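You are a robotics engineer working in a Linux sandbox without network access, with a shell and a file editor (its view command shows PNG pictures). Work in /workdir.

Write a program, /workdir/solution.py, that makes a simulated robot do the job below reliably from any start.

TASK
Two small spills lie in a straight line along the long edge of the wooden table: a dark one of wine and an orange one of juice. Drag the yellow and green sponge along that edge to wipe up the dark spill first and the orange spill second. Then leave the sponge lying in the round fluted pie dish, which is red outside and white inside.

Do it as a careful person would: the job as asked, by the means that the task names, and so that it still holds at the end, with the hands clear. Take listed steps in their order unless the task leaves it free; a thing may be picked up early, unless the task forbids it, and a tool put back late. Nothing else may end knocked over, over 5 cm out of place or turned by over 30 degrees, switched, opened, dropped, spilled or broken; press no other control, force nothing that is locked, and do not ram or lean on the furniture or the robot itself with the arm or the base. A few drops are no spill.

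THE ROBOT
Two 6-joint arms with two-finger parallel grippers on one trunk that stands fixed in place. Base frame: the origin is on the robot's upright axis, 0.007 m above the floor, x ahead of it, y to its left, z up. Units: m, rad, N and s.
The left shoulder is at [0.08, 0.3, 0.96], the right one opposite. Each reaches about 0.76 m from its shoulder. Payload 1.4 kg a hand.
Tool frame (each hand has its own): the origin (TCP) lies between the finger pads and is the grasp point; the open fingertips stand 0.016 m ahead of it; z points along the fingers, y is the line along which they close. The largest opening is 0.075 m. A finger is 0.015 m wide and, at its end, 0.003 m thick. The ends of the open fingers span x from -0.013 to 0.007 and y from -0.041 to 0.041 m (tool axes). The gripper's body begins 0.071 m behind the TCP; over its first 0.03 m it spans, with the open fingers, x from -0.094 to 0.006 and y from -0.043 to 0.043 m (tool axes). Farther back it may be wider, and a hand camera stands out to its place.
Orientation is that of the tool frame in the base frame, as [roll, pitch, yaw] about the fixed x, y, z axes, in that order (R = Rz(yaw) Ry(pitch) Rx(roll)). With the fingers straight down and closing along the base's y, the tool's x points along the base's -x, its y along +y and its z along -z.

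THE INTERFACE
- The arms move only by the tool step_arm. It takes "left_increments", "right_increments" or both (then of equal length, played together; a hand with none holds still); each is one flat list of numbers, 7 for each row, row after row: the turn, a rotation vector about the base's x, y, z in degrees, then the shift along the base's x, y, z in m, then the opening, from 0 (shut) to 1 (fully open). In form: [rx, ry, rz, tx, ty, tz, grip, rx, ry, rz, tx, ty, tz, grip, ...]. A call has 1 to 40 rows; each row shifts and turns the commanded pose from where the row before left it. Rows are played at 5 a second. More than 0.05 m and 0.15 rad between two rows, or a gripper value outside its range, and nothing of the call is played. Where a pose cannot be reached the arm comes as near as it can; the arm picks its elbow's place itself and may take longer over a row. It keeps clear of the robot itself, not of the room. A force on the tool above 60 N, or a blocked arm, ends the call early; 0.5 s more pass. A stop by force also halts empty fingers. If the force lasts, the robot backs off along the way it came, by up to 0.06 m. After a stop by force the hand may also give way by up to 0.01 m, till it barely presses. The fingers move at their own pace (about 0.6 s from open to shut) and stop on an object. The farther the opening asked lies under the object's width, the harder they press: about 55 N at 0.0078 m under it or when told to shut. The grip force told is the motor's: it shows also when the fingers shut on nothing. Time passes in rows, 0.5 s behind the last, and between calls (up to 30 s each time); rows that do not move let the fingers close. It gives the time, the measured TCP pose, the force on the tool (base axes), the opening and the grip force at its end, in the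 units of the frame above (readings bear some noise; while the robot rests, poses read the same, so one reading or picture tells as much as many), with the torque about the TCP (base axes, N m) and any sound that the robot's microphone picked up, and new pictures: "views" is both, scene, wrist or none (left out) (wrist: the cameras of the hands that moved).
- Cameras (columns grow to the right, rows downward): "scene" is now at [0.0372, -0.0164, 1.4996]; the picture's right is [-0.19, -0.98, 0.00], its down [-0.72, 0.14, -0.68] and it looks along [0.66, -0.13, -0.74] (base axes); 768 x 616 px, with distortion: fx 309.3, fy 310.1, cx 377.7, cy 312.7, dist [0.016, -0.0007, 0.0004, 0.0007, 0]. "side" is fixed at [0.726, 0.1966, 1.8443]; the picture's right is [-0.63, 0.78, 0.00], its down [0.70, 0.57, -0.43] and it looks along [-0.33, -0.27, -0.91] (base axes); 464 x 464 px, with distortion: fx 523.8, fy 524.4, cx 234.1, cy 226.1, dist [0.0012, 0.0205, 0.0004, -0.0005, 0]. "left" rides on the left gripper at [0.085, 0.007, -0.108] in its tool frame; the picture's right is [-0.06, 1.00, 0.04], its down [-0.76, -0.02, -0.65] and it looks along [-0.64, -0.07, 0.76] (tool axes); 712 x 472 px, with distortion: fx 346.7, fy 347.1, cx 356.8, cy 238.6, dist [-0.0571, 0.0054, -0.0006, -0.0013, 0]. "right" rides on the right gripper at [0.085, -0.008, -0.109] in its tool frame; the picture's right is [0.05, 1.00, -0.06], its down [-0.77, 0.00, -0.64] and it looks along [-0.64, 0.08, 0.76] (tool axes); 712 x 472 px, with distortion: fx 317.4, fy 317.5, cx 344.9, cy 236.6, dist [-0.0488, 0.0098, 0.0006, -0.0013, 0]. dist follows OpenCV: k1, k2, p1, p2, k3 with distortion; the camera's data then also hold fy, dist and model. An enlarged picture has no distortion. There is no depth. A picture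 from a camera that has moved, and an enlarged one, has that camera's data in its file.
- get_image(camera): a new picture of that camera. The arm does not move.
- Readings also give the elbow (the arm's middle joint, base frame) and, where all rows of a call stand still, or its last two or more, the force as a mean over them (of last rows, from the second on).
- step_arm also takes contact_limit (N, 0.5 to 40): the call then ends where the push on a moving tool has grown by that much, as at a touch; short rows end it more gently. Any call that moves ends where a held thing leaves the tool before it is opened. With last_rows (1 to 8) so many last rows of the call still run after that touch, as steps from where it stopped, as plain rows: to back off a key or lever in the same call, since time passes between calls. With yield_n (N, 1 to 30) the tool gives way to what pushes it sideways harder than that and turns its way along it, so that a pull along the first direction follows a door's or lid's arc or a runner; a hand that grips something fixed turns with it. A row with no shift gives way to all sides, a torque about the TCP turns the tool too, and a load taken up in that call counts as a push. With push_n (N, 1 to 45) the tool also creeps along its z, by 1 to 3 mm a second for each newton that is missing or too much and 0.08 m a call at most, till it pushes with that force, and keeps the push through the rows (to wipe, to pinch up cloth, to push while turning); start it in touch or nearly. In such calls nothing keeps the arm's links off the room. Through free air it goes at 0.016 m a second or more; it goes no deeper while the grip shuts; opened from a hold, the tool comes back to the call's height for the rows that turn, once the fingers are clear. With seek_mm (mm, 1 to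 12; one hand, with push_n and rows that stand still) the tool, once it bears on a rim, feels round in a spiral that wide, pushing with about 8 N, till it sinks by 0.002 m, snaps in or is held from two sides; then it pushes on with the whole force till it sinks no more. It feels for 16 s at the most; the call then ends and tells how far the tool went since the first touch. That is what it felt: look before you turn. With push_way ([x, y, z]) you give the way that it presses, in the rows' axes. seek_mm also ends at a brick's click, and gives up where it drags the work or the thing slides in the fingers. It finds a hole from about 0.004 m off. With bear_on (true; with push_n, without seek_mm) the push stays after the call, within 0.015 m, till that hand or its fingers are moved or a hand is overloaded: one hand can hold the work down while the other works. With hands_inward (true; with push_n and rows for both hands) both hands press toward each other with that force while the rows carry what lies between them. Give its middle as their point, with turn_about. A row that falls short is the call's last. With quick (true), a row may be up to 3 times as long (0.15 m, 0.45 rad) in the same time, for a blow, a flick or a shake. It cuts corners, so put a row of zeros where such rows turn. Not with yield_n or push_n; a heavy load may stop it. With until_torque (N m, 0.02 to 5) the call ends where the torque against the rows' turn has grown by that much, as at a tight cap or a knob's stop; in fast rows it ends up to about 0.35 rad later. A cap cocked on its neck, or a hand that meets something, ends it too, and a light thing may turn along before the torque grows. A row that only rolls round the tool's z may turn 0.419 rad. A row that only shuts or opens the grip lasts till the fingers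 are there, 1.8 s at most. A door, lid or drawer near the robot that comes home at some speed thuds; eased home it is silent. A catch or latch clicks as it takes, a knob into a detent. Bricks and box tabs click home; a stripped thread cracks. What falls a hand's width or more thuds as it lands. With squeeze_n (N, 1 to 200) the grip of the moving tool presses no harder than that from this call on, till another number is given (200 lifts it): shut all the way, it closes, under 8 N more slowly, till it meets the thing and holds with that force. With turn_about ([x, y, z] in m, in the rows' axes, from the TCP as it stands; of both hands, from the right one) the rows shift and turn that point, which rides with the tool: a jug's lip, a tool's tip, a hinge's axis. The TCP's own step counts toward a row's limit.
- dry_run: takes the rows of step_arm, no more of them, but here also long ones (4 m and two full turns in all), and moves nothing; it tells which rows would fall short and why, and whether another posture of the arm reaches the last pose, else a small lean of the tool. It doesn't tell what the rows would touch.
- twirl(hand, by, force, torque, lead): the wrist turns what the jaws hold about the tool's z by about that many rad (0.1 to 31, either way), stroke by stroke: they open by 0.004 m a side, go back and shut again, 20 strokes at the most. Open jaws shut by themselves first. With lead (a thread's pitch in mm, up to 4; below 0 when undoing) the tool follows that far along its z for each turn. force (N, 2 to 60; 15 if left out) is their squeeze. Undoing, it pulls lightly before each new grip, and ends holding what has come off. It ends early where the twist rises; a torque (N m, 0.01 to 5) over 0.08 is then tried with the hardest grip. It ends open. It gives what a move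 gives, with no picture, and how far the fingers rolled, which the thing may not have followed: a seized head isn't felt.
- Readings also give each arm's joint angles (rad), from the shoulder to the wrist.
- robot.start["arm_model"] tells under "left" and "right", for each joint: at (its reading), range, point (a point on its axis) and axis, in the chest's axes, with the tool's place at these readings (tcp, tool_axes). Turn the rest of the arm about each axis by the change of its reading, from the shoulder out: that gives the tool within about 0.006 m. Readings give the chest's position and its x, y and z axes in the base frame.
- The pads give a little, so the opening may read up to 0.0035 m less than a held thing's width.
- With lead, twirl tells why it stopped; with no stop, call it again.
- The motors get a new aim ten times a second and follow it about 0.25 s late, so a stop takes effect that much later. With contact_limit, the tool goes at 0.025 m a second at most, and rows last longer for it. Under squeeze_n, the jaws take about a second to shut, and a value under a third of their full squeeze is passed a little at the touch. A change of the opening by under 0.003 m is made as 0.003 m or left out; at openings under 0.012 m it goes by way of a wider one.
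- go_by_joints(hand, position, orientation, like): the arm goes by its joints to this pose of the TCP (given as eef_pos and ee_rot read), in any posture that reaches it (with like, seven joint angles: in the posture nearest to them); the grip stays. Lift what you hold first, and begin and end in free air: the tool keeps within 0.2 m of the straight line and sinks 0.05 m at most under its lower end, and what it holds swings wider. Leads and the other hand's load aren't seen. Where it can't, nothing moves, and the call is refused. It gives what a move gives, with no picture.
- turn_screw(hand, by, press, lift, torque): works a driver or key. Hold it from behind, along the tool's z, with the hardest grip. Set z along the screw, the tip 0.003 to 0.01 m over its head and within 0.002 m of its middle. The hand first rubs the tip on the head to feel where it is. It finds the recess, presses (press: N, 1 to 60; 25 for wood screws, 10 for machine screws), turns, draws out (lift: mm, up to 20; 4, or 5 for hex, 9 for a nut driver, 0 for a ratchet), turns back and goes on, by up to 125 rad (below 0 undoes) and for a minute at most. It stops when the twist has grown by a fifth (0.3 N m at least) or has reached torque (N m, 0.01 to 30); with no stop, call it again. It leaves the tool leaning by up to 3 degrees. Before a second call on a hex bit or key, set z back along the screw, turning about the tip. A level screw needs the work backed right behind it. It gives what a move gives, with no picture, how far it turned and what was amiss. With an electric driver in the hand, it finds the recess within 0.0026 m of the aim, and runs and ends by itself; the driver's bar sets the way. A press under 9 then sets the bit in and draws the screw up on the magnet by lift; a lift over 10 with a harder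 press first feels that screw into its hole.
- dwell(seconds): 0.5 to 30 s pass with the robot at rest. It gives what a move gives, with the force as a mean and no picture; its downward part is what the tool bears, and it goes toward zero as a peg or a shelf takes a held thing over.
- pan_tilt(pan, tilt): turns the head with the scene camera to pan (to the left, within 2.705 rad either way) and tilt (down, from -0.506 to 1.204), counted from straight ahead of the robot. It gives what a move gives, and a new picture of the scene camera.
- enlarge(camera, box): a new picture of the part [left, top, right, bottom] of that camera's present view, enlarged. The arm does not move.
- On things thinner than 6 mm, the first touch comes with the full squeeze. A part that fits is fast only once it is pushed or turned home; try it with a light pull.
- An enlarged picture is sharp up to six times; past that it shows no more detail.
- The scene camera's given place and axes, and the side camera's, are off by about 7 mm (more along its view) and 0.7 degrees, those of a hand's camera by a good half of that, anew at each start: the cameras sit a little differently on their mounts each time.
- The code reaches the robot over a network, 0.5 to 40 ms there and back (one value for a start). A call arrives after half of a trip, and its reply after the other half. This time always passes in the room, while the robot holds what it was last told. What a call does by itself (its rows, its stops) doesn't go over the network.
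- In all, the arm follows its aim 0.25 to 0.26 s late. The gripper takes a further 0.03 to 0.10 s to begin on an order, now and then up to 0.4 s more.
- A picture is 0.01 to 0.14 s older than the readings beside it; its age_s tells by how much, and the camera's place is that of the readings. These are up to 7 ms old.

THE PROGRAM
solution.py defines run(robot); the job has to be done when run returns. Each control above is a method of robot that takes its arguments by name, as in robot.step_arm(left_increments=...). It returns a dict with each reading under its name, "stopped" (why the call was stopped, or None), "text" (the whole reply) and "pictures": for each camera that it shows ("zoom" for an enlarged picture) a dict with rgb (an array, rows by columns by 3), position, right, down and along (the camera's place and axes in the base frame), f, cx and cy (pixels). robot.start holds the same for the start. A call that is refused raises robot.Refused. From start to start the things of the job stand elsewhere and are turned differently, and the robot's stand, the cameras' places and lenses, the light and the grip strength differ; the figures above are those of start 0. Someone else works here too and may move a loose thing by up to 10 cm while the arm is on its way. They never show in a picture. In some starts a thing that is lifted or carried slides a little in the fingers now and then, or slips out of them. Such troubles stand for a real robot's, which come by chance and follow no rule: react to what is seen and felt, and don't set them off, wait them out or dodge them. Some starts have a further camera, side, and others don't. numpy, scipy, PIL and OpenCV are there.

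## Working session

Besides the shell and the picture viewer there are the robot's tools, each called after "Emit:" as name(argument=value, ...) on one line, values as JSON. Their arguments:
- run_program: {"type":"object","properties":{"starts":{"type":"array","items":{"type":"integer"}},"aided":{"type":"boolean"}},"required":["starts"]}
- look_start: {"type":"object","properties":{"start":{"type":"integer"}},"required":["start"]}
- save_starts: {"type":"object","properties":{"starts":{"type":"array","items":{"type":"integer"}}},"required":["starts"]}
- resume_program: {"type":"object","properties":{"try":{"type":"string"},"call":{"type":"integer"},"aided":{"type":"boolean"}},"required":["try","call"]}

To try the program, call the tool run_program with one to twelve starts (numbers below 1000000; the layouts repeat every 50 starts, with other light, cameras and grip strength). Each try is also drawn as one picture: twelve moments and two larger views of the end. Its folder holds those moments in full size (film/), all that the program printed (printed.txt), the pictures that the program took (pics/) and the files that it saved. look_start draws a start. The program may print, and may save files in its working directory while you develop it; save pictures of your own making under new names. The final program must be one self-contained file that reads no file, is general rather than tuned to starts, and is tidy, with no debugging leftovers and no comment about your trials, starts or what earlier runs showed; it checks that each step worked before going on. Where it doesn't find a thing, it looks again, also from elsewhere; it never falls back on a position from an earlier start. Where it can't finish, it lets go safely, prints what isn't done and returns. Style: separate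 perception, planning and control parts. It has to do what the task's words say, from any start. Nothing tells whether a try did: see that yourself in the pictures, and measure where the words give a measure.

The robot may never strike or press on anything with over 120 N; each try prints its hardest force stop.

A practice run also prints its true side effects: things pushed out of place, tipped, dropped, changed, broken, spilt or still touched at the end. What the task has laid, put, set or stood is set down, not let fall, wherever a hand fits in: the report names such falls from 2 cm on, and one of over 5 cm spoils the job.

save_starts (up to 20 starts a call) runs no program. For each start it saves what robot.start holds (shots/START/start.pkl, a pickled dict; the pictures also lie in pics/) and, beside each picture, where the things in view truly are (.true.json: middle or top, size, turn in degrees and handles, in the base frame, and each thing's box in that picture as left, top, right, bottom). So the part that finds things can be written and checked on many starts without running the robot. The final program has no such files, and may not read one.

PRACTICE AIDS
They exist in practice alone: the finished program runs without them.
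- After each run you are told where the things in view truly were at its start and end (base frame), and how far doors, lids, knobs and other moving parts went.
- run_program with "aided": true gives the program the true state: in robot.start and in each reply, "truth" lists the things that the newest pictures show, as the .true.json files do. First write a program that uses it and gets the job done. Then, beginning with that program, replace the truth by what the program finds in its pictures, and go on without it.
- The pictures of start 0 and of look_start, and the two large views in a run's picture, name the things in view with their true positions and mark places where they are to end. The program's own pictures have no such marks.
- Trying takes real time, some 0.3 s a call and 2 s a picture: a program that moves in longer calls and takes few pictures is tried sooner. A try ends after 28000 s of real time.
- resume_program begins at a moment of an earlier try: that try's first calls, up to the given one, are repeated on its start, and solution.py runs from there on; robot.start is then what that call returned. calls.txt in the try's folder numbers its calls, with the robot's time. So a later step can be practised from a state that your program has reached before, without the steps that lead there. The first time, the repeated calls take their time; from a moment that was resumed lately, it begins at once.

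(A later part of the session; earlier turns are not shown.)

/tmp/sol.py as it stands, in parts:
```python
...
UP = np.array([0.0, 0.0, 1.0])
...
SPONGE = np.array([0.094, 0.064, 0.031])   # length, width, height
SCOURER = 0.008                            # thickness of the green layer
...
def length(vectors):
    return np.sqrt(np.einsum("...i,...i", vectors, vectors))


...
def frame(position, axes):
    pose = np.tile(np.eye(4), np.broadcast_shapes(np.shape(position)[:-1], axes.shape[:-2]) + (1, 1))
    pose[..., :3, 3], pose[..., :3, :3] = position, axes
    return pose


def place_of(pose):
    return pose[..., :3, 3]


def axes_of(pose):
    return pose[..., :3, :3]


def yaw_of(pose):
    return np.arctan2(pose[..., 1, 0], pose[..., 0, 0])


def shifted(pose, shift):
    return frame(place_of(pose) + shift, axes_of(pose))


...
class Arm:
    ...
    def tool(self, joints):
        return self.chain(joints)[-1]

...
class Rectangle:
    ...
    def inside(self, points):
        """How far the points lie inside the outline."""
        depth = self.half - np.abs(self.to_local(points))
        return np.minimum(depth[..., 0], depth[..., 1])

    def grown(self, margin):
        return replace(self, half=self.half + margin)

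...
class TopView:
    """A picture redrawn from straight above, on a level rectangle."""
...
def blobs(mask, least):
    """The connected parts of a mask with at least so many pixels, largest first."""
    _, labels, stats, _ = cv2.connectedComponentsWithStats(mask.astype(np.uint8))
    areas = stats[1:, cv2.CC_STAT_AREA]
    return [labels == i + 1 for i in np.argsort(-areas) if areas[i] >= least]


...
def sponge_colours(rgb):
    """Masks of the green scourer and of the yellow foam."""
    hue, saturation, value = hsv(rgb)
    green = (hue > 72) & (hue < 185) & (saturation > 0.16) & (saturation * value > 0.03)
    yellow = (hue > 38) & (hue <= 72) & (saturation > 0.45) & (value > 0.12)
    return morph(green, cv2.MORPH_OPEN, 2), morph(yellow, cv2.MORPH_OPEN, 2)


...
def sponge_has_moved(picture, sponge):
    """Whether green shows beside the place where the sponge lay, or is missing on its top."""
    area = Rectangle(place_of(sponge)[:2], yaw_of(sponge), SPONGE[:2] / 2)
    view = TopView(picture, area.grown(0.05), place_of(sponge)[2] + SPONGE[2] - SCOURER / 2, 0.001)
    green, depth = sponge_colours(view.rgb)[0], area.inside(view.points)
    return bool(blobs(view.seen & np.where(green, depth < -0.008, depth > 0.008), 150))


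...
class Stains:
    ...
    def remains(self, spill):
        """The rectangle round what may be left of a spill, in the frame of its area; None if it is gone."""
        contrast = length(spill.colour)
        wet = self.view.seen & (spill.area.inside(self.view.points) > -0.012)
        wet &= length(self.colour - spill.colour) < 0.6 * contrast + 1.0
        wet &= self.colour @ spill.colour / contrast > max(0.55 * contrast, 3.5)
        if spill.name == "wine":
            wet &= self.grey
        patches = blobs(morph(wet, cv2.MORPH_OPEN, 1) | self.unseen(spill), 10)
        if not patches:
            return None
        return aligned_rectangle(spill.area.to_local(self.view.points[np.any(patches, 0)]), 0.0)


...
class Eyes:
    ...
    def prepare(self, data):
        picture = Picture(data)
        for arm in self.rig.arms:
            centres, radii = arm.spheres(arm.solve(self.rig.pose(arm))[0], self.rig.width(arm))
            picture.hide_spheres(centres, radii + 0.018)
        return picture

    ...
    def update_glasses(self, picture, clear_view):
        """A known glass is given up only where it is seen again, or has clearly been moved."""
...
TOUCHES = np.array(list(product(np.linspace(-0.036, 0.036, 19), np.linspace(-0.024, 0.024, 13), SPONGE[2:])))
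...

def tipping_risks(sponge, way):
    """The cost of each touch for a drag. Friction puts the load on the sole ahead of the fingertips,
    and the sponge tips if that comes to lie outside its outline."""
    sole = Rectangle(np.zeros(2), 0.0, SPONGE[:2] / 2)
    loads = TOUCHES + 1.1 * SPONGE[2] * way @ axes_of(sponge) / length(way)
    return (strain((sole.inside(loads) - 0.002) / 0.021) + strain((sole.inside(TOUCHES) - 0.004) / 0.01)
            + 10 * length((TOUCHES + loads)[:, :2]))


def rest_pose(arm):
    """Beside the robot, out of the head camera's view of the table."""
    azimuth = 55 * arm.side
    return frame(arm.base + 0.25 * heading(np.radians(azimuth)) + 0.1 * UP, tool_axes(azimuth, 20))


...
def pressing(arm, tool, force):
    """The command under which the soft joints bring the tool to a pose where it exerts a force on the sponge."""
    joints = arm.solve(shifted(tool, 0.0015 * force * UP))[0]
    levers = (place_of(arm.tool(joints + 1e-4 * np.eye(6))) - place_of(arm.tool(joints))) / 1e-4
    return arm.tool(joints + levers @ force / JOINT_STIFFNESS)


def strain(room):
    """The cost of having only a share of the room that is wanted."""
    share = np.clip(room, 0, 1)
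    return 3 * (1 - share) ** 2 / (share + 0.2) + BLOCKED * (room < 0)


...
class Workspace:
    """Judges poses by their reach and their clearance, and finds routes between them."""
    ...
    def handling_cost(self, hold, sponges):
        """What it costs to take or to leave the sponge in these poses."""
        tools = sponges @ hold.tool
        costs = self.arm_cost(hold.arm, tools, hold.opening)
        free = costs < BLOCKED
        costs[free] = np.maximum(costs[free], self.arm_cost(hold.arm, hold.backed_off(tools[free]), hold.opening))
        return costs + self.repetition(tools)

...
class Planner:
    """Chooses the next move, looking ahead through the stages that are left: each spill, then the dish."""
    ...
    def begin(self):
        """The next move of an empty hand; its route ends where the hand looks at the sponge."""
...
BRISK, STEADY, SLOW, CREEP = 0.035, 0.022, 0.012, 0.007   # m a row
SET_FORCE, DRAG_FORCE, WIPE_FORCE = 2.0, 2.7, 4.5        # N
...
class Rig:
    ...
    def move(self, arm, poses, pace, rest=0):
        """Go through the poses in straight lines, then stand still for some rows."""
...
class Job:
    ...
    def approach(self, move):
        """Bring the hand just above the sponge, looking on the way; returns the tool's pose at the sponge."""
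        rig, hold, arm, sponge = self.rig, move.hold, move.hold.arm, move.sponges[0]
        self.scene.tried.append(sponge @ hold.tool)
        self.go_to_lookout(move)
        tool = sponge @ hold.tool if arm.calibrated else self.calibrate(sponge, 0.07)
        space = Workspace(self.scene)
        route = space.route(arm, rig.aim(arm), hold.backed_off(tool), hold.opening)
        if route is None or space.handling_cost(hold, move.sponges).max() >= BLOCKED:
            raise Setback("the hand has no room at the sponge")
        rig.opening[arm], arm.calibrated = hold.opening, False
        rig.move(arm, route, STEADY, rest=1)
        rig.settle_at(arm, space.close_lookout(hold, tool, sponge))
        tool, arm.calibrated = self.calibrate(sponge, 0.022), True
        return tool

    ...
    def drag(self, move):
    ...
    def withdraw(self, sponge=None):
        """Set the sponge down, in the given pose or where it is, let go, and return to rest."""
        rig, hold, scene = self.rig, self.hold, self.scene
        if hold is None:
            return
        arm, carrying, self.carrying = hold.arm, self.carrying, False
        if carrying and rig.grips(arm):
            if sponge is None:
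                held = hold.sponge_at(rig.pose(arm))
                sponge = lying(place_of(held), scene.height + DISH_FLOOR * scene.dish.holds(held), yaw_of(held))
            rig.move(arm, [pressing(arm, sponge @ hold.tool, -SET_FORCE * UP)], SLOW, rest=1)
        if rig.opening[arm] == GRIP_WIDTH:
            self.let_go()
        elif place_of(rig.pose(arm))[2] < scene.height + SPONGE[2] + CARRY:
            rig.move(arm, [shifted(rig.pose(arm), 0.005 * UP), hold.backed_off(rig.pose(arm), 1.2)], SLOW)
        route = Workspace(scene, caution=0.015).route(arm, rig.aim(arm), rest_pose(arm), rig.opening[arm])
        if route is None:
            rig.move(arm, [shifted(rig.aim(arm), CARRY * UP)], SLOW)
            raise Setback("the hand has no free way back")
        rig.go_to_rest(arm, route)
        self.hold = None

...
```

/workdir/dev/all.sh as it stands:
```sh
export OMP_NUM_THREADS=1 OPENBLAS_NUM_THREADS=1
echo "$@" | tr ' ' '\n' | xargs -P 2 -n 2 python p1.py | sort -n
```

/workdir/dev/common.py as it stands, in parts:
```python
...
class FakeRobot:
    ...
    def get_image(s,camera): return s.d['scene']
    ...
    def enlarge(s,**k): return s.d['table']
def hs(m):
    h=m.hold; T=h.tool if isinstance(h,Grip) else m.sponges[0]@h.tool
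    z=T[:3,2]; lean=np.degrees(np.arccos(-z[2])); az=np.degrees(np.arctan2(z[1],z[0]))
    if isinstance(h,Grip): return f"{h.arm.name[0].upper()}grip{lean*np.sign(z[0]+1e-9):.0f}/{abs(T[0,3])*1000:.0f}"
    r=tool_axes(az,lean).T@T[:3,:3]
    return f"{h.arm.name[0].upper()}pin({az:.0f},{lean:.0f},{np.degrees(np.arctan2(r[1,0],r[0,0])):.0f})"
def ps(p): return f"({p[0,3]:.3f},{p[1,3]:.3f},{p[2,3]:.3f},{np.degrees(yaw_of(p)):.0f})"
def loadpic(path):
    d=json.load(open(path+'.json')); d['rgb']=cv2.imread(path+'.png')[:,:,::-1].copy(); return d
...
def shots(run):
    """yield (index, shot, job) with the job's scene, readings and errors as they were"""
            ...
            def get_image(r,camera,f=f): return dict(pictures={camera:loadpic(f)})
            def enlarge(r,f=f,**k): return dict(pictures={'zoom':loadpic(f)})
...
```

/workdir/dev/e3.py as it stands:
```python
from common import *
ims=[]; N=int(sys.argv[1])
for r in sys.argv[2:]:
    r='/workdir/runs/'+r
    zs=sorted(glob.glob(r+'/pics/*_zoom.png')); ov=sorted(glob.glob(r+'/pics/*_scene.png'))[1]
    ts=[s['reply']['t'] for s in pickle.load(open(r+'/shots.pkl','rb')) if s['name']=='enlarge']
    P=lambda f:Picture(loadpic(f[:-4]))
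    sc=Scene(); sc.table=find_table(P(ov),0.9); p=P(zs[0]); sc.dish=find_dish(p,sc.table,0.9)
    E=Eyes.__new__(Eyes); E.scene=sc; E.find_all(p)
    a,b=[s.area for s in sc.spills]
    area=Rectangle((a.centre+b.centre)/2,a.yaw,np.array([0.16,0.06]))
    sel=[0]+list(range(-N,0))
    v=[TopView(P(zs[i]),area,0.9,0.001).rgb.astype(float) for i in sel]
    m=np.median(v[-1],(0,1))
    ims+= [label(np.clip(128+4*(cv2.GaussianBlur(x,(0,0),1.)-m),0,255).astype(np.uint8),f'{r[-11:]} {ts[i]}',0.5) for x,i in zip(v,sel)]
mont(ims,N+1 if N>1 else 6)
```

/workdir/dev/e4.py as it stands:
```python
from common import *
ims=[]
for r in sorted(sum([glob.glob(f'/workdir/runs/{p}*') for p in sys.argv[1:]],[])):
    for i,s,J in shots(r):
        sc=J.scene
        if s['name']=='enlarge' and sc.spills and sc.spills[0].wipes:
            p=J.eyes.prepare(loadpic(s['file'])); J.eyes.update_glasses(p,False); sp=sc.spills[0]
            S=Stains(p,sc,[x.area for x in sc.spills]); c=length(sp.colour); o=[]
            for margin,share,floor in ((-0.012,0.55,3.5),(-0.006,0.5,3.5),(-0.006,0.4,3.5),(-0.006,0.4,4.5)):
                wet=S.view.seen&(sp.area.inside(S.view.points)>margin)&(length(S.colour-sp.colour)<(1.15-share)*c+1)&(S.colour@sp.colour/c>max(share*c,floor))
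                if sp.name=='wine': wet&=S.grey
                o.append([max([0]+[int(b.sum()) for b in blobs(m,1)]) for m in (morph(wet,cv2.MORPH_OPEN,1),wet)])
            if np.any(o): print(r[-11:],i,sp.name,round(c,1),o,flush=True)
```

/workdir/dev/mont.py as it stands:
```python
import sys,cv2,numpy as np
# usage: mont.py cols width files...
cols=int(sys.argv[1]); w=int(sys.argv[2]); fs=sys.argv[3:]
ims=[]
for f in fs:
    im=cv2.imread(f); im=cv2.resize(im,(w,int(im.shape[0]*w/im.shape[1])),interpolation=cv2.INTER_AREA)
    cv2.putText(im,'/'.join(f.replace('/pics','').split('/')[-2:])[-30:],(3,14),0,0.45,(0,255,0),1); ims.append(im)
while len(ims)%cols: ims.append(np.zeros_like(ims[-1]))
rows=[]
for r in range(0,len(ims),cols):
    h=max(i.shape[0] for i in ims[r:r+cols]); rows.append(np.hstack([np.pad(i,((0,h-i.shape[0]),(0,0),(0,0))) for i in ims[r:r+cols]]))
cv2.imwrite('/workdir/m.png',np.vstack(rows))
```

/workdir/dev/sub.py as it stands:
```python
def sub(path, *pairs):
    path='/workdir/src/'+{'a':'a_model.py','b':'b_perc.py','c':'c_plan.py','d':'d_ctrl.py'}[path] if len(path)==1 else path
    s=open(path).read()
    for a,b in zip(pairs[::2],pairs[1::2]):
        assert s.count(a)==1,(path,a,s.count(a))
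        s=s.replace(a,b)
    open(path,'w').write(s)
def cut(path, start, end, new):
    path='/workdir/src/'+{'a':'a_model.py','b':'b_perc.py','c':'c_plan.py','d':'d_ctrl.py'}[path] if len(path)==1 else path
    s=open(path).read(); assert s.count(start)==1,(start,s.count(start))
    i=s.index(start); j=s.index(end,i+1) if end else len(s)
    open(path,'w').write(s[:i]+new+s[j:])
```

```bash
cd /workdir && head -26 runs/036_start68/log.txt | tail -20 | cut -c1-220; for r in 6 74; do grep -B12 -A3 "NEW pie" runs/036_start$r/log.txt | tail -n +5 | cut -c1-220; done; F=($(ls runs/036_start68/pics/*.png | grep -v "/000_")); G=($(ls runs/036_start9/pics/*zoom.png)); H=($(ls runs/036_start77/pics/*right.png)); python dev/mont.py 3 600 ${F[5]} ${F[6]} ${F[7]} ${G[1]} ${H[2]} ${H[3]}; grep measured runs/036_start77/log.txt | head -4
```

```text
  scene sponge (0.835,-0.165,0.900,53) dish [0.824 0.114] 0.12 glasses [ 0.753 -0.265] [0.612 0.344] wine [ 0.596 -0.031] wet [0. 0.] [37. 33.] juice [0.591 0.128] wet [0. 0.] [32. 31.]
drag Rpin(-0,80,-76) (0.835,-0.165,0.900,53) (0.705,-0.108,0.900,53) (0.575,-0.052,0.900,53) via (0.685,-0.167,1.005,81) (0.685,-0.167,1.005,81) (0.685,-0.167,1.005,81)
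    t=15.9 right at [ 0.681 -0.172  1.007] err [-4. -5.  1.] rot [-0.1 -0.3 -0.8] F [-6.4, -3.1, -1.1] w 0.075 0.0
  pic4 enlarge scene truth [0.824, -0.159, 0.92] 52 top 0.936 
  scene sponge (0.835,-0.165,0.900,53) dish [0.824 0.114] 0.12 glasses [0.612 0.344] [ 0.753 -0.265] wine [ 0.596 -0.031] wet [0. 0.] [37. 33.] juice [0.591 0.128] wet [0. 0.] [32. 31.]
  pic5 get_image right truth [0.824, -0.159, 0.92] 52 top 0.936 
  measured (0.818,-0.154,0.919,49) expected (0.835,-0.165,0.900,53) error so far [0. 0. 0.]
    t=18.5 right at [ 0.798 -0.195  0.974] err [-2.  1.  6.] rot [-0.1 -0.3 -0. ] F [-1.0, -0.2, -0.3] w 0.0 40.9
    t=19.8 right at [ 0.802 -0.196  0.954] err [-2.  2.  5.] rot [-0.3  0.3 -0.1] F [-10.1, -1.7, -1.1] w 0.0 41.2
  pic6 get_image right truth [0.824, -0.159, 0.92] 52 top 0.936 
  measured (0.831,-0.174,0.897,50) expected (0.835,-0.165,0.900,53) error so far [-0.018  0.011  0.019]
    t=32.5 right at [ 0.535 -0.075  0.902] err [ 2.  3. -6.] rot [-0.3  0.5  0.3] F [3.2, 1.6, -1.8] w 0.0 41.4
    t=33.7 right at [ 0.537 -0.079  0.912] err [-2.  2. -9.] rot [-0.7  1.   0.3] F [1.4, -0.2, -2.6] w 0.0 41.2
    t=35.2 right at [ 0.528 -0.078  0.946] err [ 1.  1. -8.] rot [-0.7  0.6  0.2] F [1.8, 0.8, -2.9] w 0.0 41.2
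    t=39.4 right at [ 0.225 -0.504  1.043] err [-0.  3. -1.] rot [-0.3  0.4 -0.1] F [-2.2, 3.0, -3.8] w 0.0 41.0
  pic7 enlarge scene truth [0.773, -0.127, 0.936] 87 top 0.969 
  pic8 pan_tilt None truth [0.773, -0.127, 0.936] 87 top 0.969 
  pic9 enlarge scene truth [0.773, -0.127, 0.936] 87 top 0.969 
  pic10 pan_tilt None truth [0.773, -0.127, 0.936] 87 top 0.969 
  pic11 enlarge scene truth [0.773, -0.127, 0.936] 87 top 0.969 
--
    t=89.5 right at [ 0.644 -0.238  0.937] err [-4.  0.  1.] rot [-0.3  0.2  0. ] F [-6.1, -0.5, -1.3] w 0.0749 0.1
    t=90.6 right at [ 0.651 -0.237  0.925] err [-4.  0.  2.] rot [-0.3  0.2  0.1] F [-6.6, -0.2, -0.8] w 0.0749 0.0
    STOPPED stopped in row 2 (right hand): the held thing left the tool; the commanded pose is now the measured one
    t=94.2 right at [ 0.655 -0.237  0.93 ] err [-1.  1.  6.] rot [-0.  -0.6  0.2] F [-1.1, -0.2, 0.6] w 0.0357 7.0
    t=95.5 right at [ 0.65  -0.237  0.953] err [-1.  0. -7.] rot [-0.1  0.6  0.2] F [3.9, 0.2, -0.6] w 0.0357 6.9
place Rgrip42/20 (0.377,-0.205,0.981,0) (0.391,-0.201,0.945,0) (0.404,-0.197,0.908,0) via (0.584,-0.211,0.987,176) (0.499,-0.202,0.988,174) (0.357,-0.205,1.006,0)
    t=102.7 right at [ 0.36  -0.206  1.007] err [ 3. -0.  1.] rot [ 0.4 -0.4  0.1] F [2.6, 0.0, 1.9] w 0.0357 6.9
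  pic14 enlarge scene truth [0.364, -0.205, 0.999] 176 top 1.019 
  scene sponge (0.671,-0.235,0.900,180) dish [ 0.424 -0.191] 0.137 glasses [0.51 0.19] [ 0.538 -0.354] 
    t=105.2 right at [ 0.384 -0.196  0.935] err [ 7.  3. 14.] rot [ 1.1 -2.7 -0.2] F [-0.4, 0.6, 3.7] w 0.0357 6.9
    t=106.5 right at [ 0.381 -0.198  0.929] err [5. 1. 8.] rot [ 0.5 -1.5 -0. ] F [0.1, 2.2, 2.1] w 0.0749 0.0
    t=108.8 right at [ 0.343 -0.199  0.997] err [-0. -1. -4.] rot [-0.1  0.6  0.3] F [1.1, -1.1, -2.2] w 0.0749 0.1
  pic15 get_image right truth [0.386, -0.196, 0.929] 177 top 0.944 NEW pie dish [0.421, -0.184, 0.928] 
    t=112.1 right at [ 0.216 -0.504  1.054] err [-1.  1. -0.] rot [-0.3  0.2 -0.1] F [-1.0, 2.1, -2.5] w 0.0749 0.0
  pic16 enlarge scene truth [0.386, -0.196, 0.929] 177 top 0.944 
  spill visible True 
--
    t=210.3 right at [ 0.498 -0.372  0.963] err [-1.  1.  3.] rot [-0.2 -0.4 -1.2] F [2.6, 0.3, -0.5] w 0.0373 6.5
  pic23 enlarge scene truth [0.515, -0.364, 0.942] 24 top 0.962 
  scene sponge (0.544,-0.003,0.900,4) dish [ 0.468 -0.218] 0.119 glasses [0.512 0.2  ] [ 0.619 -0.38 ] juice [ 0.67  -0.181] wet [  5. -15.] [40. 18.]
The juice is wiped up.
  spill visible True 
place Rgrip42/20 (0.441,-0.223,0.981,30) (0.454,-0.220,0.945,30) (0.468,-0.218,0.908,30) via (0.484,-0.369,0.985,24) (0.484,-0.369,0.985,24) (0.423,-0.233,1.006,30)
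    t=216.5 right at [ 0.424 -0.232  1.005] err [ 1.  1. -1.] rot [ 0.2 -0.   0.1] F [2.5, -0.6, 0.6] w 0.0373 6.4
  pic24 enlarge scene truth [0.441, -0.223, 0.985] 30 top 1.004 
  scene sponge (0.544,-0.003,0.900,4) dish [ 0.468 -0.215] 0.117 glasses [0.512 0.2  ] [ 0.619 -0.38 ] 
    t=218.9 right at [ 0.451 -0.227  0.933] err [ 8.  2. 12.] rot [ 0.5 -2.8 -0.2] F [-1.1, 0.5, 3.3] w 0.0373 6.8
    t=220.2 right at [ 0.448 -0.228  0.926] err [6. 2. 5.] rot [ 0.3 -1.4 -0.2] F [-0.8, 0.9, 1.2] w 0.0749 0.1
    t=222.5 right at [ 0.414 -0.244  0.991] err [-2.  3. -7.] rot [-0.2  0.5 -0.4] F [-0.6, 1.1, -2.6] w 0.0749 0.0
  pic25 get_image right truth [0.467, -0.218, 0.915] 29 top 0.931 NEW pie dish [0.479, -0.214, 0.915] 
    t=225.7 right at [ 0.202 -0.503  1.066] err [-2.  3. -1.] rot [-0.2 -0.2  0.3] F [-1.5, 3.7, -5.1] w 0.0749 0.2
  pic26 enlarge scene truth [0.467, -0.218, 0.915] 29 top 0.931 
  spill visible True 
  measured (0.633,-0.195,0.911,3) expected (0.657,-0.198,0.900,7) error so far [0. 0. 0.]
  measured (0.657,-0.194,0.898,174) expected (0.657,-0.198,0.900,7) error so far [-0.024  0.003  0.011]
  measured (0.659,-0.200,0.898,3) expected (0.657,-0.198,0.900,7) error so far [-0.024  0.003  0.011]
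  measured (0.655,-0.196,0.899,1) expected (0.657,-0.198,0.900,7) error so far [-0.021  0.001  0.009]
```

View /workdir/m.png

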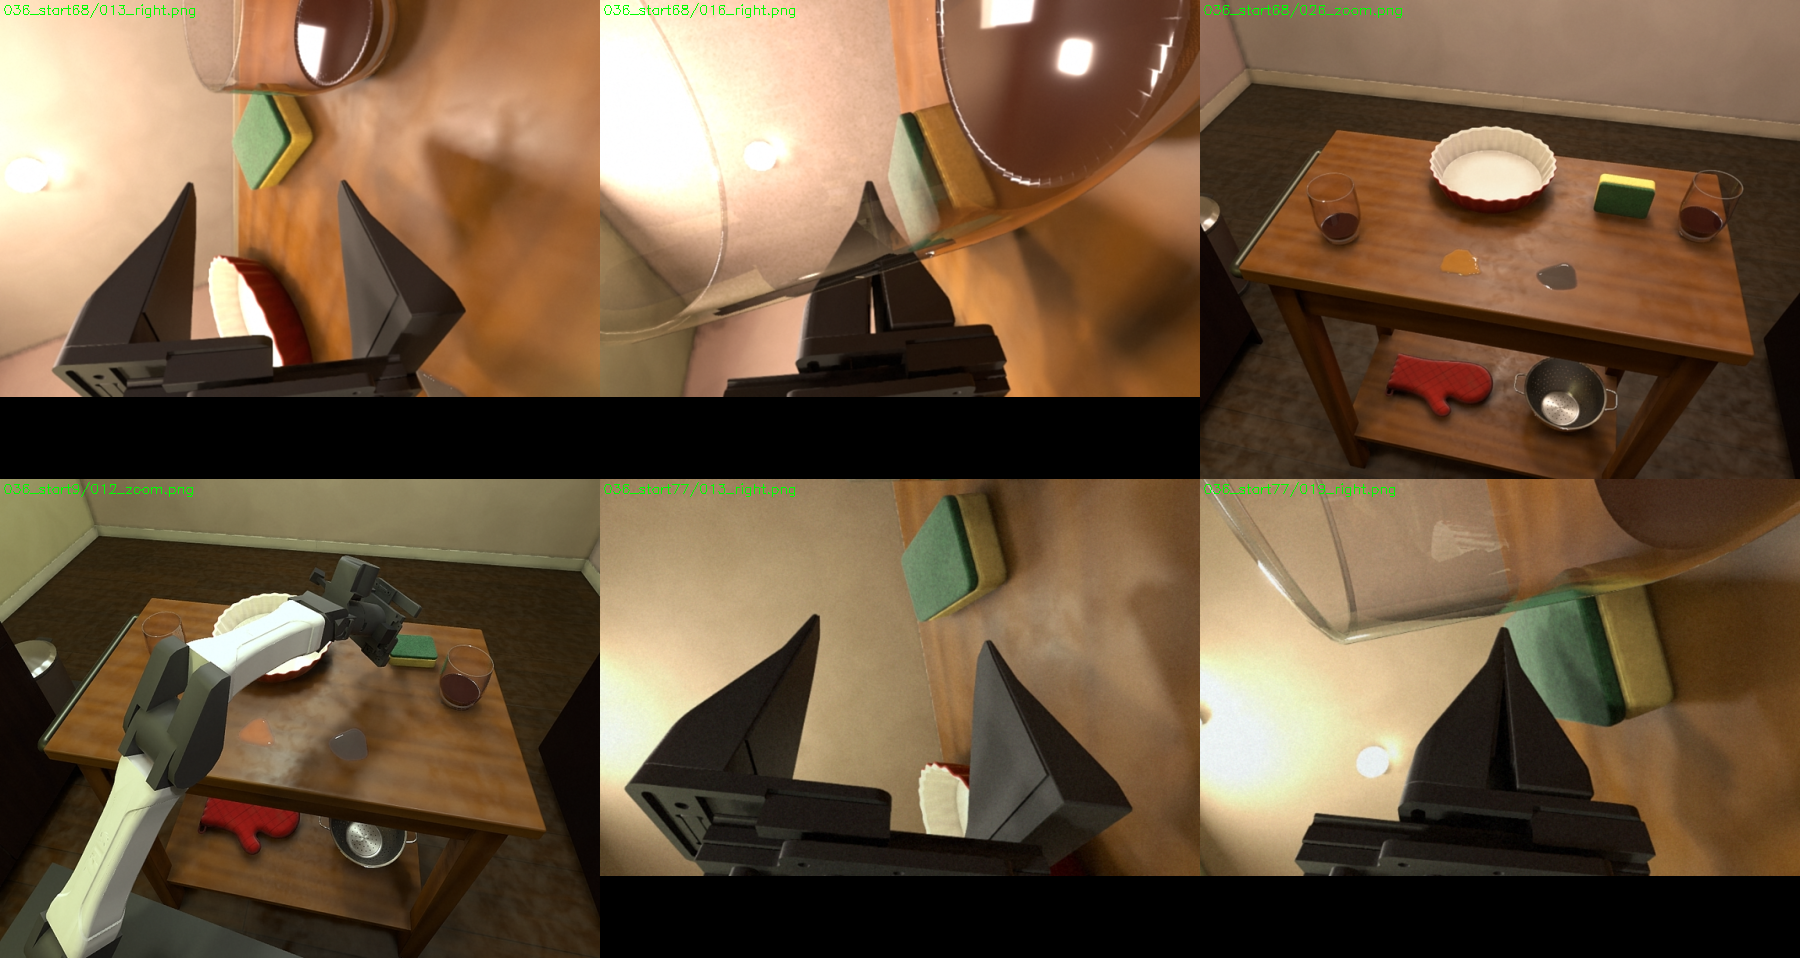

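```bash
cd /workdir && tail -12 runs/036_start74/calls.txt | cut -c1-160; tail -10 runs/036_start6/calls.txt | cut -c1-160; ls runs/036_start74/pics | head -8; ls runs/036_start6/pics | head -8; cat > solution.py <<'E'
def run(robot):
    for cam in ("side", "right", "scene"):
        try:
            r = robot.get_image(camera=cam)
            print([(t['name'], t['centre'], t.get('size')) for t in r['truth']])
        except robot.Refused as e: print(e)
    print(r['text'][:900])
    robot.enlarge(camera="scene", box=[300,250,600,500])
E
```

```text
92 204.8 s step_arm
93 210.3 s step_arm
94 210.3 s enlarge
95 216.5 s step_arm
96 216.5 s enlarge
97 218.9 s step_arm
98 220.2 s step_arm
99 222.5 s step_arm
100 222.5 s get_image
101 225.7 s step_arm
102 226.4 s go_by_joints
103 226.4 s enlarge
50 95.5 s step_arm
51 102.7 s step_arm
52 102.7 s enlarge
53 105.2 s step_arm
54 106.5 s step_arm
55 108.8 s step_arm
56 108.9 s get_image
57 112.1 s step_arm
58 112.8 s go_by_joints
59 112.9 s enlarge
000_left.json
000_left.png
000_right.json
000_right.png
000_scene.json
000_scene.png
000_side.json
000_side.png
000_left.json
000_left.png
000_right.json
000_right.png
000_scene.json
000_scene.png
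000_side.json
000_side.png
```

Emit:
resume_program(try="036_start74", call=97, aided=true)

```text
start 74: the program ran to its end; ended at 219 s after 4 calls; force stops 0; side effects: sponge is still touched; picture: runs/037_start74/film.png
truly, at the start (base frame, m): sponge middle [0.399, 0.057, 0.908]; pie dish middle [0.468, -0.215, 0.915], turned 89.0 degrees; wine glass middle [0.509, 0.204, 0.944], turned -90.0 degrees; wine glass middle [0.627, -0.379, 0.944], turned -83.0 degrees
truly, at the end (base frame, m): sponge middle [0.467, -0.218, 0.916]; pie dish middle [0.479, -0.214, 0.915], turned 90.0 degrees; wine glass middle [0.627, -0.379, 0.944], turned -83.0 degrees; wine glass middle [0.509, 0.204, 0.944], turned -90.0 degrees
[('sponge', [0.467, -0.218, 0.916], None), ('pie dish', [0.479, -0.214, 0.915], [0.234, 0.236, 0.045]), ('wine glass', [0.627, -0.379, 0.944], [0.08, 0.078, 0.105]), ('wine glass', [0.509, 0.204, 0.944], [0.08, 0.078, 0.105])]
[('sponge', [0.467, -0.218, 0.916], None), ('pie dish', [0.479, -0.214, 0.915], [0.234, 0.236, 0.045]), ('wine glass', [0.627, -0.379, 0.944], [0.08, 0.078, 0.105]), ('wine glass', [0.509, 0.204, 0.944], [0.08, 0.078, 0.105])]
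[('sponge', [0.467, -0.218, 0.916], None), ('pie dish', [0.479, -0.214, 0.915], [0.234, 0.236, 0.045]), ('wine glass', [0.627, -0.379, 0.944], [0.08, 0.078, 0.105]), ('wine glass', [0.509, 0.204, 0.944], [0.08, 0.078, 0.105])]
taken
```

```bash
cd /workdir && ls runs/037_start74/pics/*.png | tail -5; python dev/mont.py 2 900 $(ls runs/037_start74/pics/*.png | tail -4)
```

```text
runs/037_start74/pics/122_side.png
runs/037_start74/pics/123_right.png
runs/037_start74/pics/124_scene.png
runs/037_start74/pics/125_zoom.png
```

View /workdir/m.png

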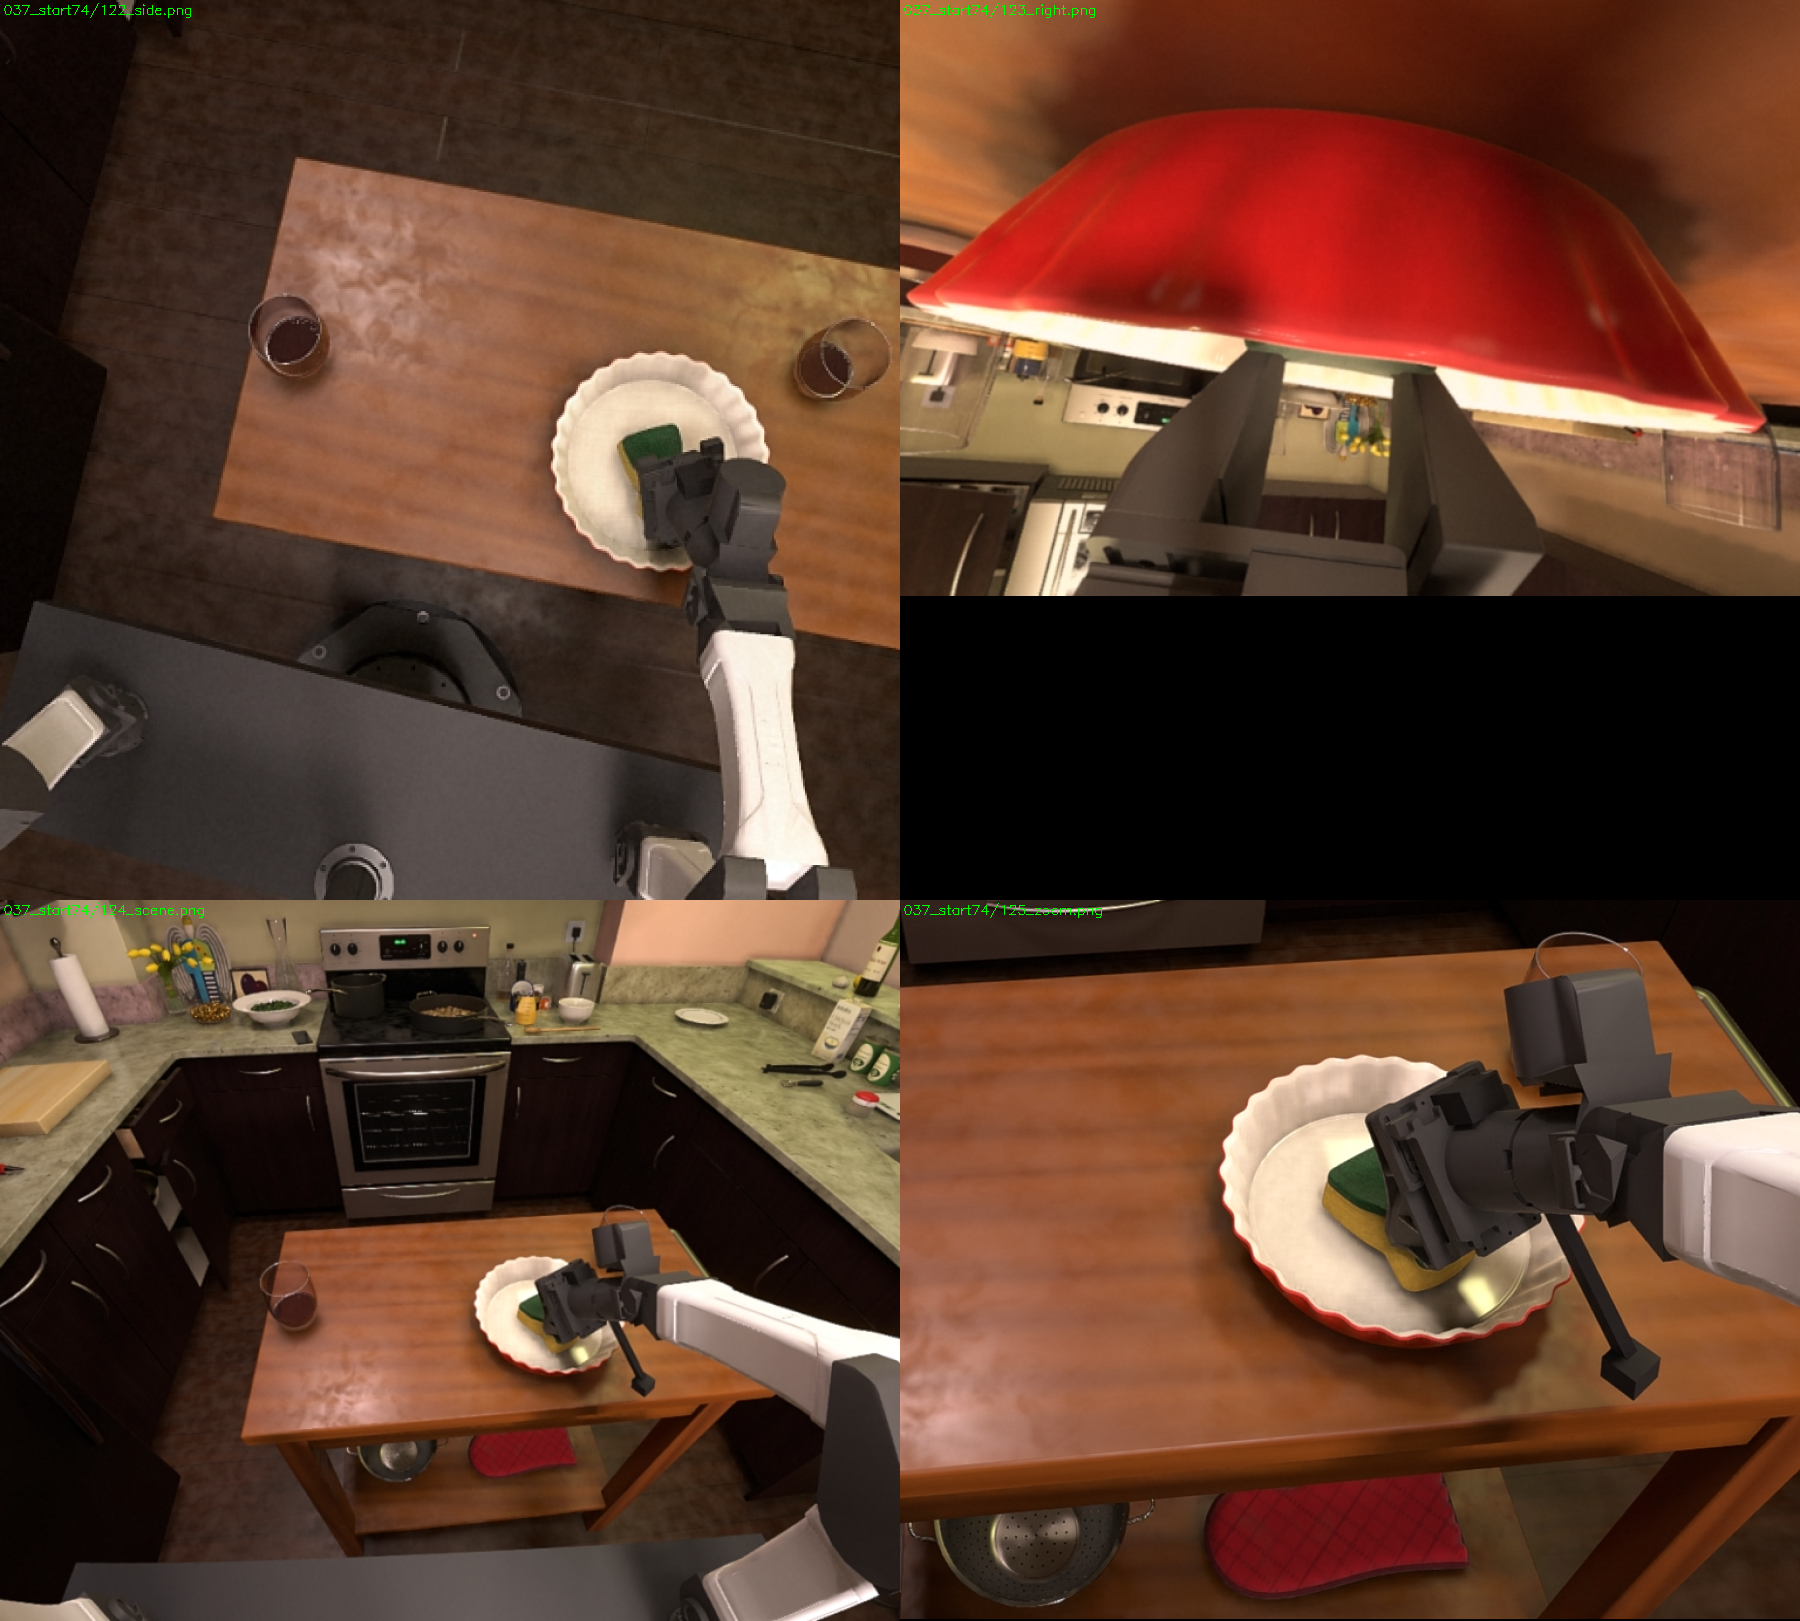

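```bash
cd /workdir/dev && python e4.py 036_start7; grep -h "spill vis" ../runs/036_start7[47]/log.txt | cut -c1-150;  python e3.py 6 036_start74 036_start77 036_start6 036_start81
```

```text
036_start74 20 juice 11.1 [[218, 228], [512, 532], [906, 929], [879, 906]]
036_start74 21 juice 11.1 [[295, 346], [379, 482], [673, 689], [657, 674]]
036_start74 22 juice 11.1 [[52, 106], [124, 134], [194, 205], [188, 199]]
036_start77 25 juice 5.1 [[733, 837], [752, 859], [803, 907], [731, 773]]
036_start77 26 juice 5.1 [[833, 875], [856, 894], [902, 932], [795, 837]]
036_start77 27 juice 5.1 [[5, 8], [5, 8], [5, 8], [0, 8]]
  spill visible True wine [ 0.66  -0.023] wet [0. 0.] [37. 35.] juice [ 0.67  -0.181] wet [0. 0.] [33. 29.]
  spill visible True juice [ 0.67  -0.181] wet [0. 0.] [33. 29.]
  spill visible True juice [ 0.67  -0.181] wet [0. 0.] [33. 29.]
  spill visible True juice [ 0.67  -0.181] wet [  5. -11.] [40. 22.]
  spill visible True juice [ 0.67  -0.181] wet [ 4. -8.] [39. 25.]
  spill visible True juice [ 0.67  -0.181] wet [  5. -15.] [40. 18.]
  spill visible True 
  spill visible True 
  spill visible True wine [ 0.436 -0.033] wet [0. 0.] [34. 32.] juice [0.458 0.125] wet [0. 0.] [35. 41.]
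  spill visible True wine [ 0.436 -0.033] wet [0. 0.] [34. 32.] juice [0.458 0.125] wet [0. 0.] [35. 41.]
  spill visible True wine [ 0.436 -0.033] wet [0. 0.] [34. 32.] juice [0.458 0.125] wet [0. 0.] [35. 41.]
  spill visible True juice [0.458 0.125] wet [0. 0.] [35. 41.]
  spill visible True juice [0.458 0.125] wet [0. 0.] [35. 41.]
  spill visible True juice [0.458 0.125] wet [ 1. 10.] [38. 35.]
  spill visible True juice [0.458 0.125] wet [ 1. 10.] [38. 35.]
  spill visible True 
  spill visible True 
```

View /workdir/m.png

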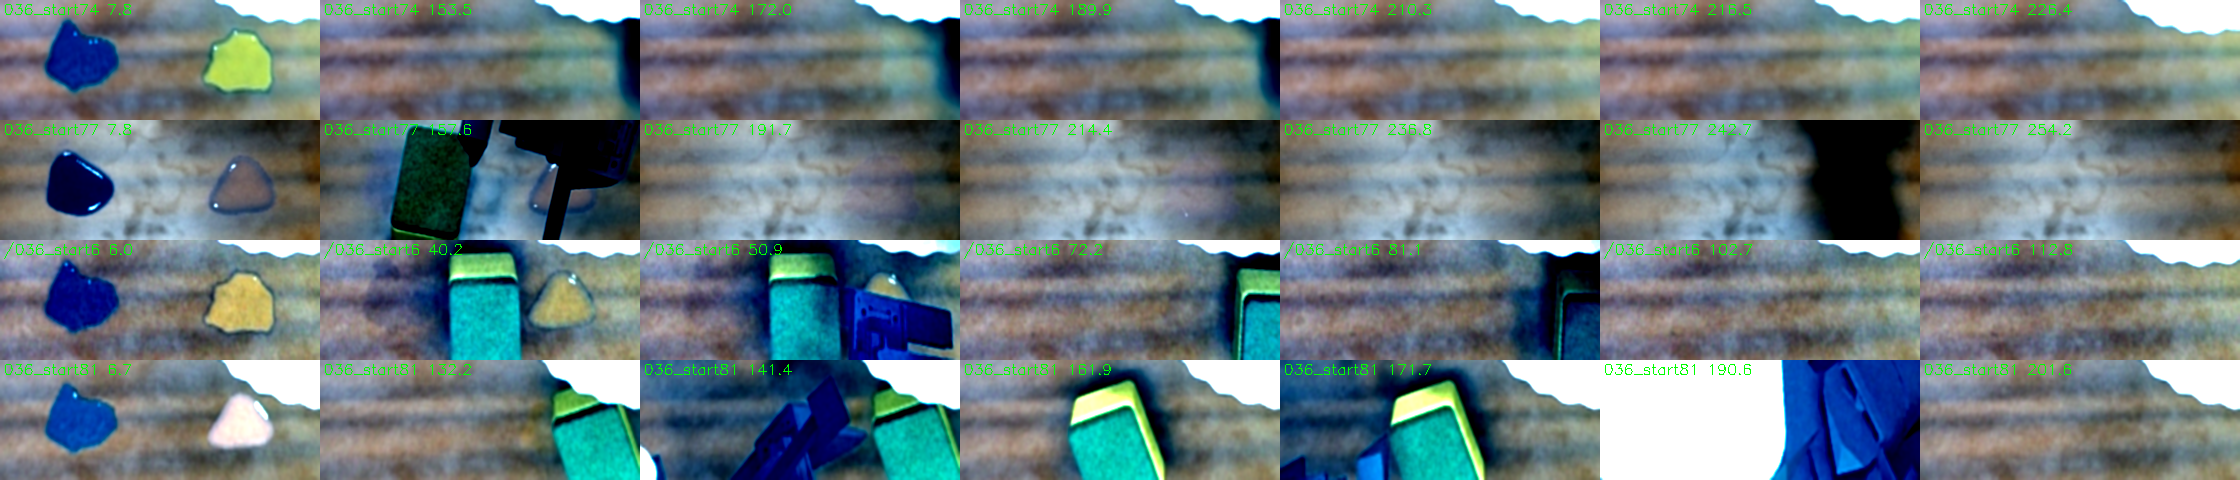

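```bash
cd /workdir/dev && python - <<'E'
from sub import *
cut('c','def tipping_risks(','def rest_pose(','''def tipping_risks(sponge, way):
    """The cost of each touch for a drag. Friction puts the load on the sole ahead of the fingertips,
    and the sponge tilts if that nears its outline; a short drag cannot turn it or tip it over."""
    sole, longness = Rectangle(np.zeros(2), 0.0, SPONGE[:2] / 2), np.interp(length(way), (0.03, 0.06), (0, 1))
    loads = TOUCHES + 1.1 * SPONGE[2] * way @ axes_of(sponge) / length(way)
    least = 0.002 + 0.007 * longness
    return (strain((sole.inside(loads) - least) / (0.022 - least)) + strain((sole.inside(TOUCHES) - 0.004) / 0.01)
            + (1 + 2 * longness) * (length((TOUCHES + loads)[:, :2] / 2) / 0.03) ** 2)


''')
sub('d','''            rig.move(arm, [pressing(arm, sponge @ hold.tool, -SET_FORCE * UP)], SLOW, rest=1)
''','''            tool = sponge @ hold.tool
            rig.move(arm, [shifted(tool, 0.01 * UP), tool, pressing(arm, tool, -SET_FORCE * UP)], SLOW, rest=1)
''')
sub('b','''    return bool(blobs(view.seen & np.where(green, depth < -0.008, depth > 0.008), 150))
''','''    return bool(blobs(view.seen & green & (depth < -0.008), 150) or blobs(view.seen & ~green & (depth > 0.008), 900))
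''','max(0.55 * contrast, 3.5)','max((0.45 + 0.1 * spill.wipes) * contrast, 3.5)')
E
cat > e5.py <<'E'
from common import *
for i,s,J in shots('/workdir/runs/036_start9'):
    if s['name']=='enlarge' and J.scene.sponge is not None and i<10:
        p=J.eyes.prepare(loadpic(s['file'])); J.eyes.update_glasses(p,False); sponge=J.scene.sponge
        area = Rectangle(place_of(sponge)[:2], yaw_of(sponge), SPONGE[:2] / 2)
        view = TopView(p, area.grown(0.05), place_of(sponge)[2] + SPONGE[2] - SCOURER / 2, 0.001)
        green, depth = sponge_colours(view.rgb)[0], area.inside(view.points)
        print(i,(view.seen & green & (depth < -0.008)).sum(),(view.seen & ~green & (depth > 0.008)).sum(),(view.seen & (depth > 0.008)).sum())
E
python e5.py
cat > p8.py <<'E'
from common import *
*_,(i,s,J)=shots('/workdir/runs/'+sys.argv[1]); sc=J.scene; sc.tried.clear()
for k in range(6):
    m=Planner(sc,J.grips).begin(); print(m.purpose,hs(m),ps(m.sponges[0]),ps(m.sponges[-1]),place_of(m.hold.tool@frame([-0.003,0,0.013],np.eye(3))),Workspace(sc).handling_cost(m.hold,m.sponges))
    if m.purpose!='drag': break
    sc.sponge=m.sponges[-1]
E
python p8.py 035_start68; bash all.sh 17 18 27 30 | cut -c1-420
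```

```text
4 0 165 3743
5 0 0 3744
6 0 223 3103
7 0 0 3738
8 0 0 3740
drag Rpin(-5,80,-76) (0.835,-0.165,0.900,53) (0.755,-0.053,0.900,53) [-0.036 -0.016  0.031] [9.172 4.235 4.153]
drag Rpin(15,68,88) (0.755,-0.053,0.900,53) (0.604,-0.172,0.900,53) [ 0.016 -0.004  0.031] [0.218 0.    0.   ]
take Rgrip42/20 (0.604,-0.172,0.900,53) (0.604,-0.172,0.900,53) [-0.009  0.     0.017] [0.098]
17 g2 | Rpin(-15,68,88) drag(0.567,-0.053,94) 3.0 | Rpin(0,54,-88) drag(0.474,0.002,94) 0.0 | Lgrip42/20 0.0 wipe(y45 -0.16) 0.1 wipe(y45 -0.16) 0.0 place off0.01 tilt0 0.2 [5.0s]
18 g2 | Rpin(-5,80,-76) drag(0.749,-0.056,52) 9.0 | Rpin(15,68,88) drag(0.597,-0.173,52) 0.2 | Rgrip42/20 0.0 wipe(y105 -0.16) 0.3 aside(0.570,0.007,0) 0.2 | Lgrip42/32 0.0 wipe(y60 -0.16) 0.1 place off0.05 tilt16 7.9 [3.5s]
27 g2 | Rpin(-40,73,-76) drag(0.668,-0.186,6) 0.5 | Rgrip35/20 4.1 wipe(y105 -0.16) 0.0 aside(0.417,0.001,0) 0.0 | Lgrip42/0 0.0 wipe(y90 -0.16) 0.0 place off0.02 tilt0 0.2 [4.6s]
30 g2 | Lgrip-15/0 0.2 aside(0.380,0.128,90) 0.2 | Lgrip42/32 0.9 wipe(y75 -0.04) 1.1 aside(0.654,0.092,-15) 0.1 | Lpin(-45,54,70) drag(0.697,-0.055,-15) 1.9 | Lpin(-40,73,-92) drag over(0.688,0.052,-15) 4.0 | Lpin(-15,54,-88) drag(0.622,0.119,-15) 0.1 | Lgrip42/20 0.0 place off0.01 tilt0 0.0 [4.5s]
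```

```bash
cd /workdir && cat src/*.py dev/trace.py > solution.py
```

```text
(no output)
```

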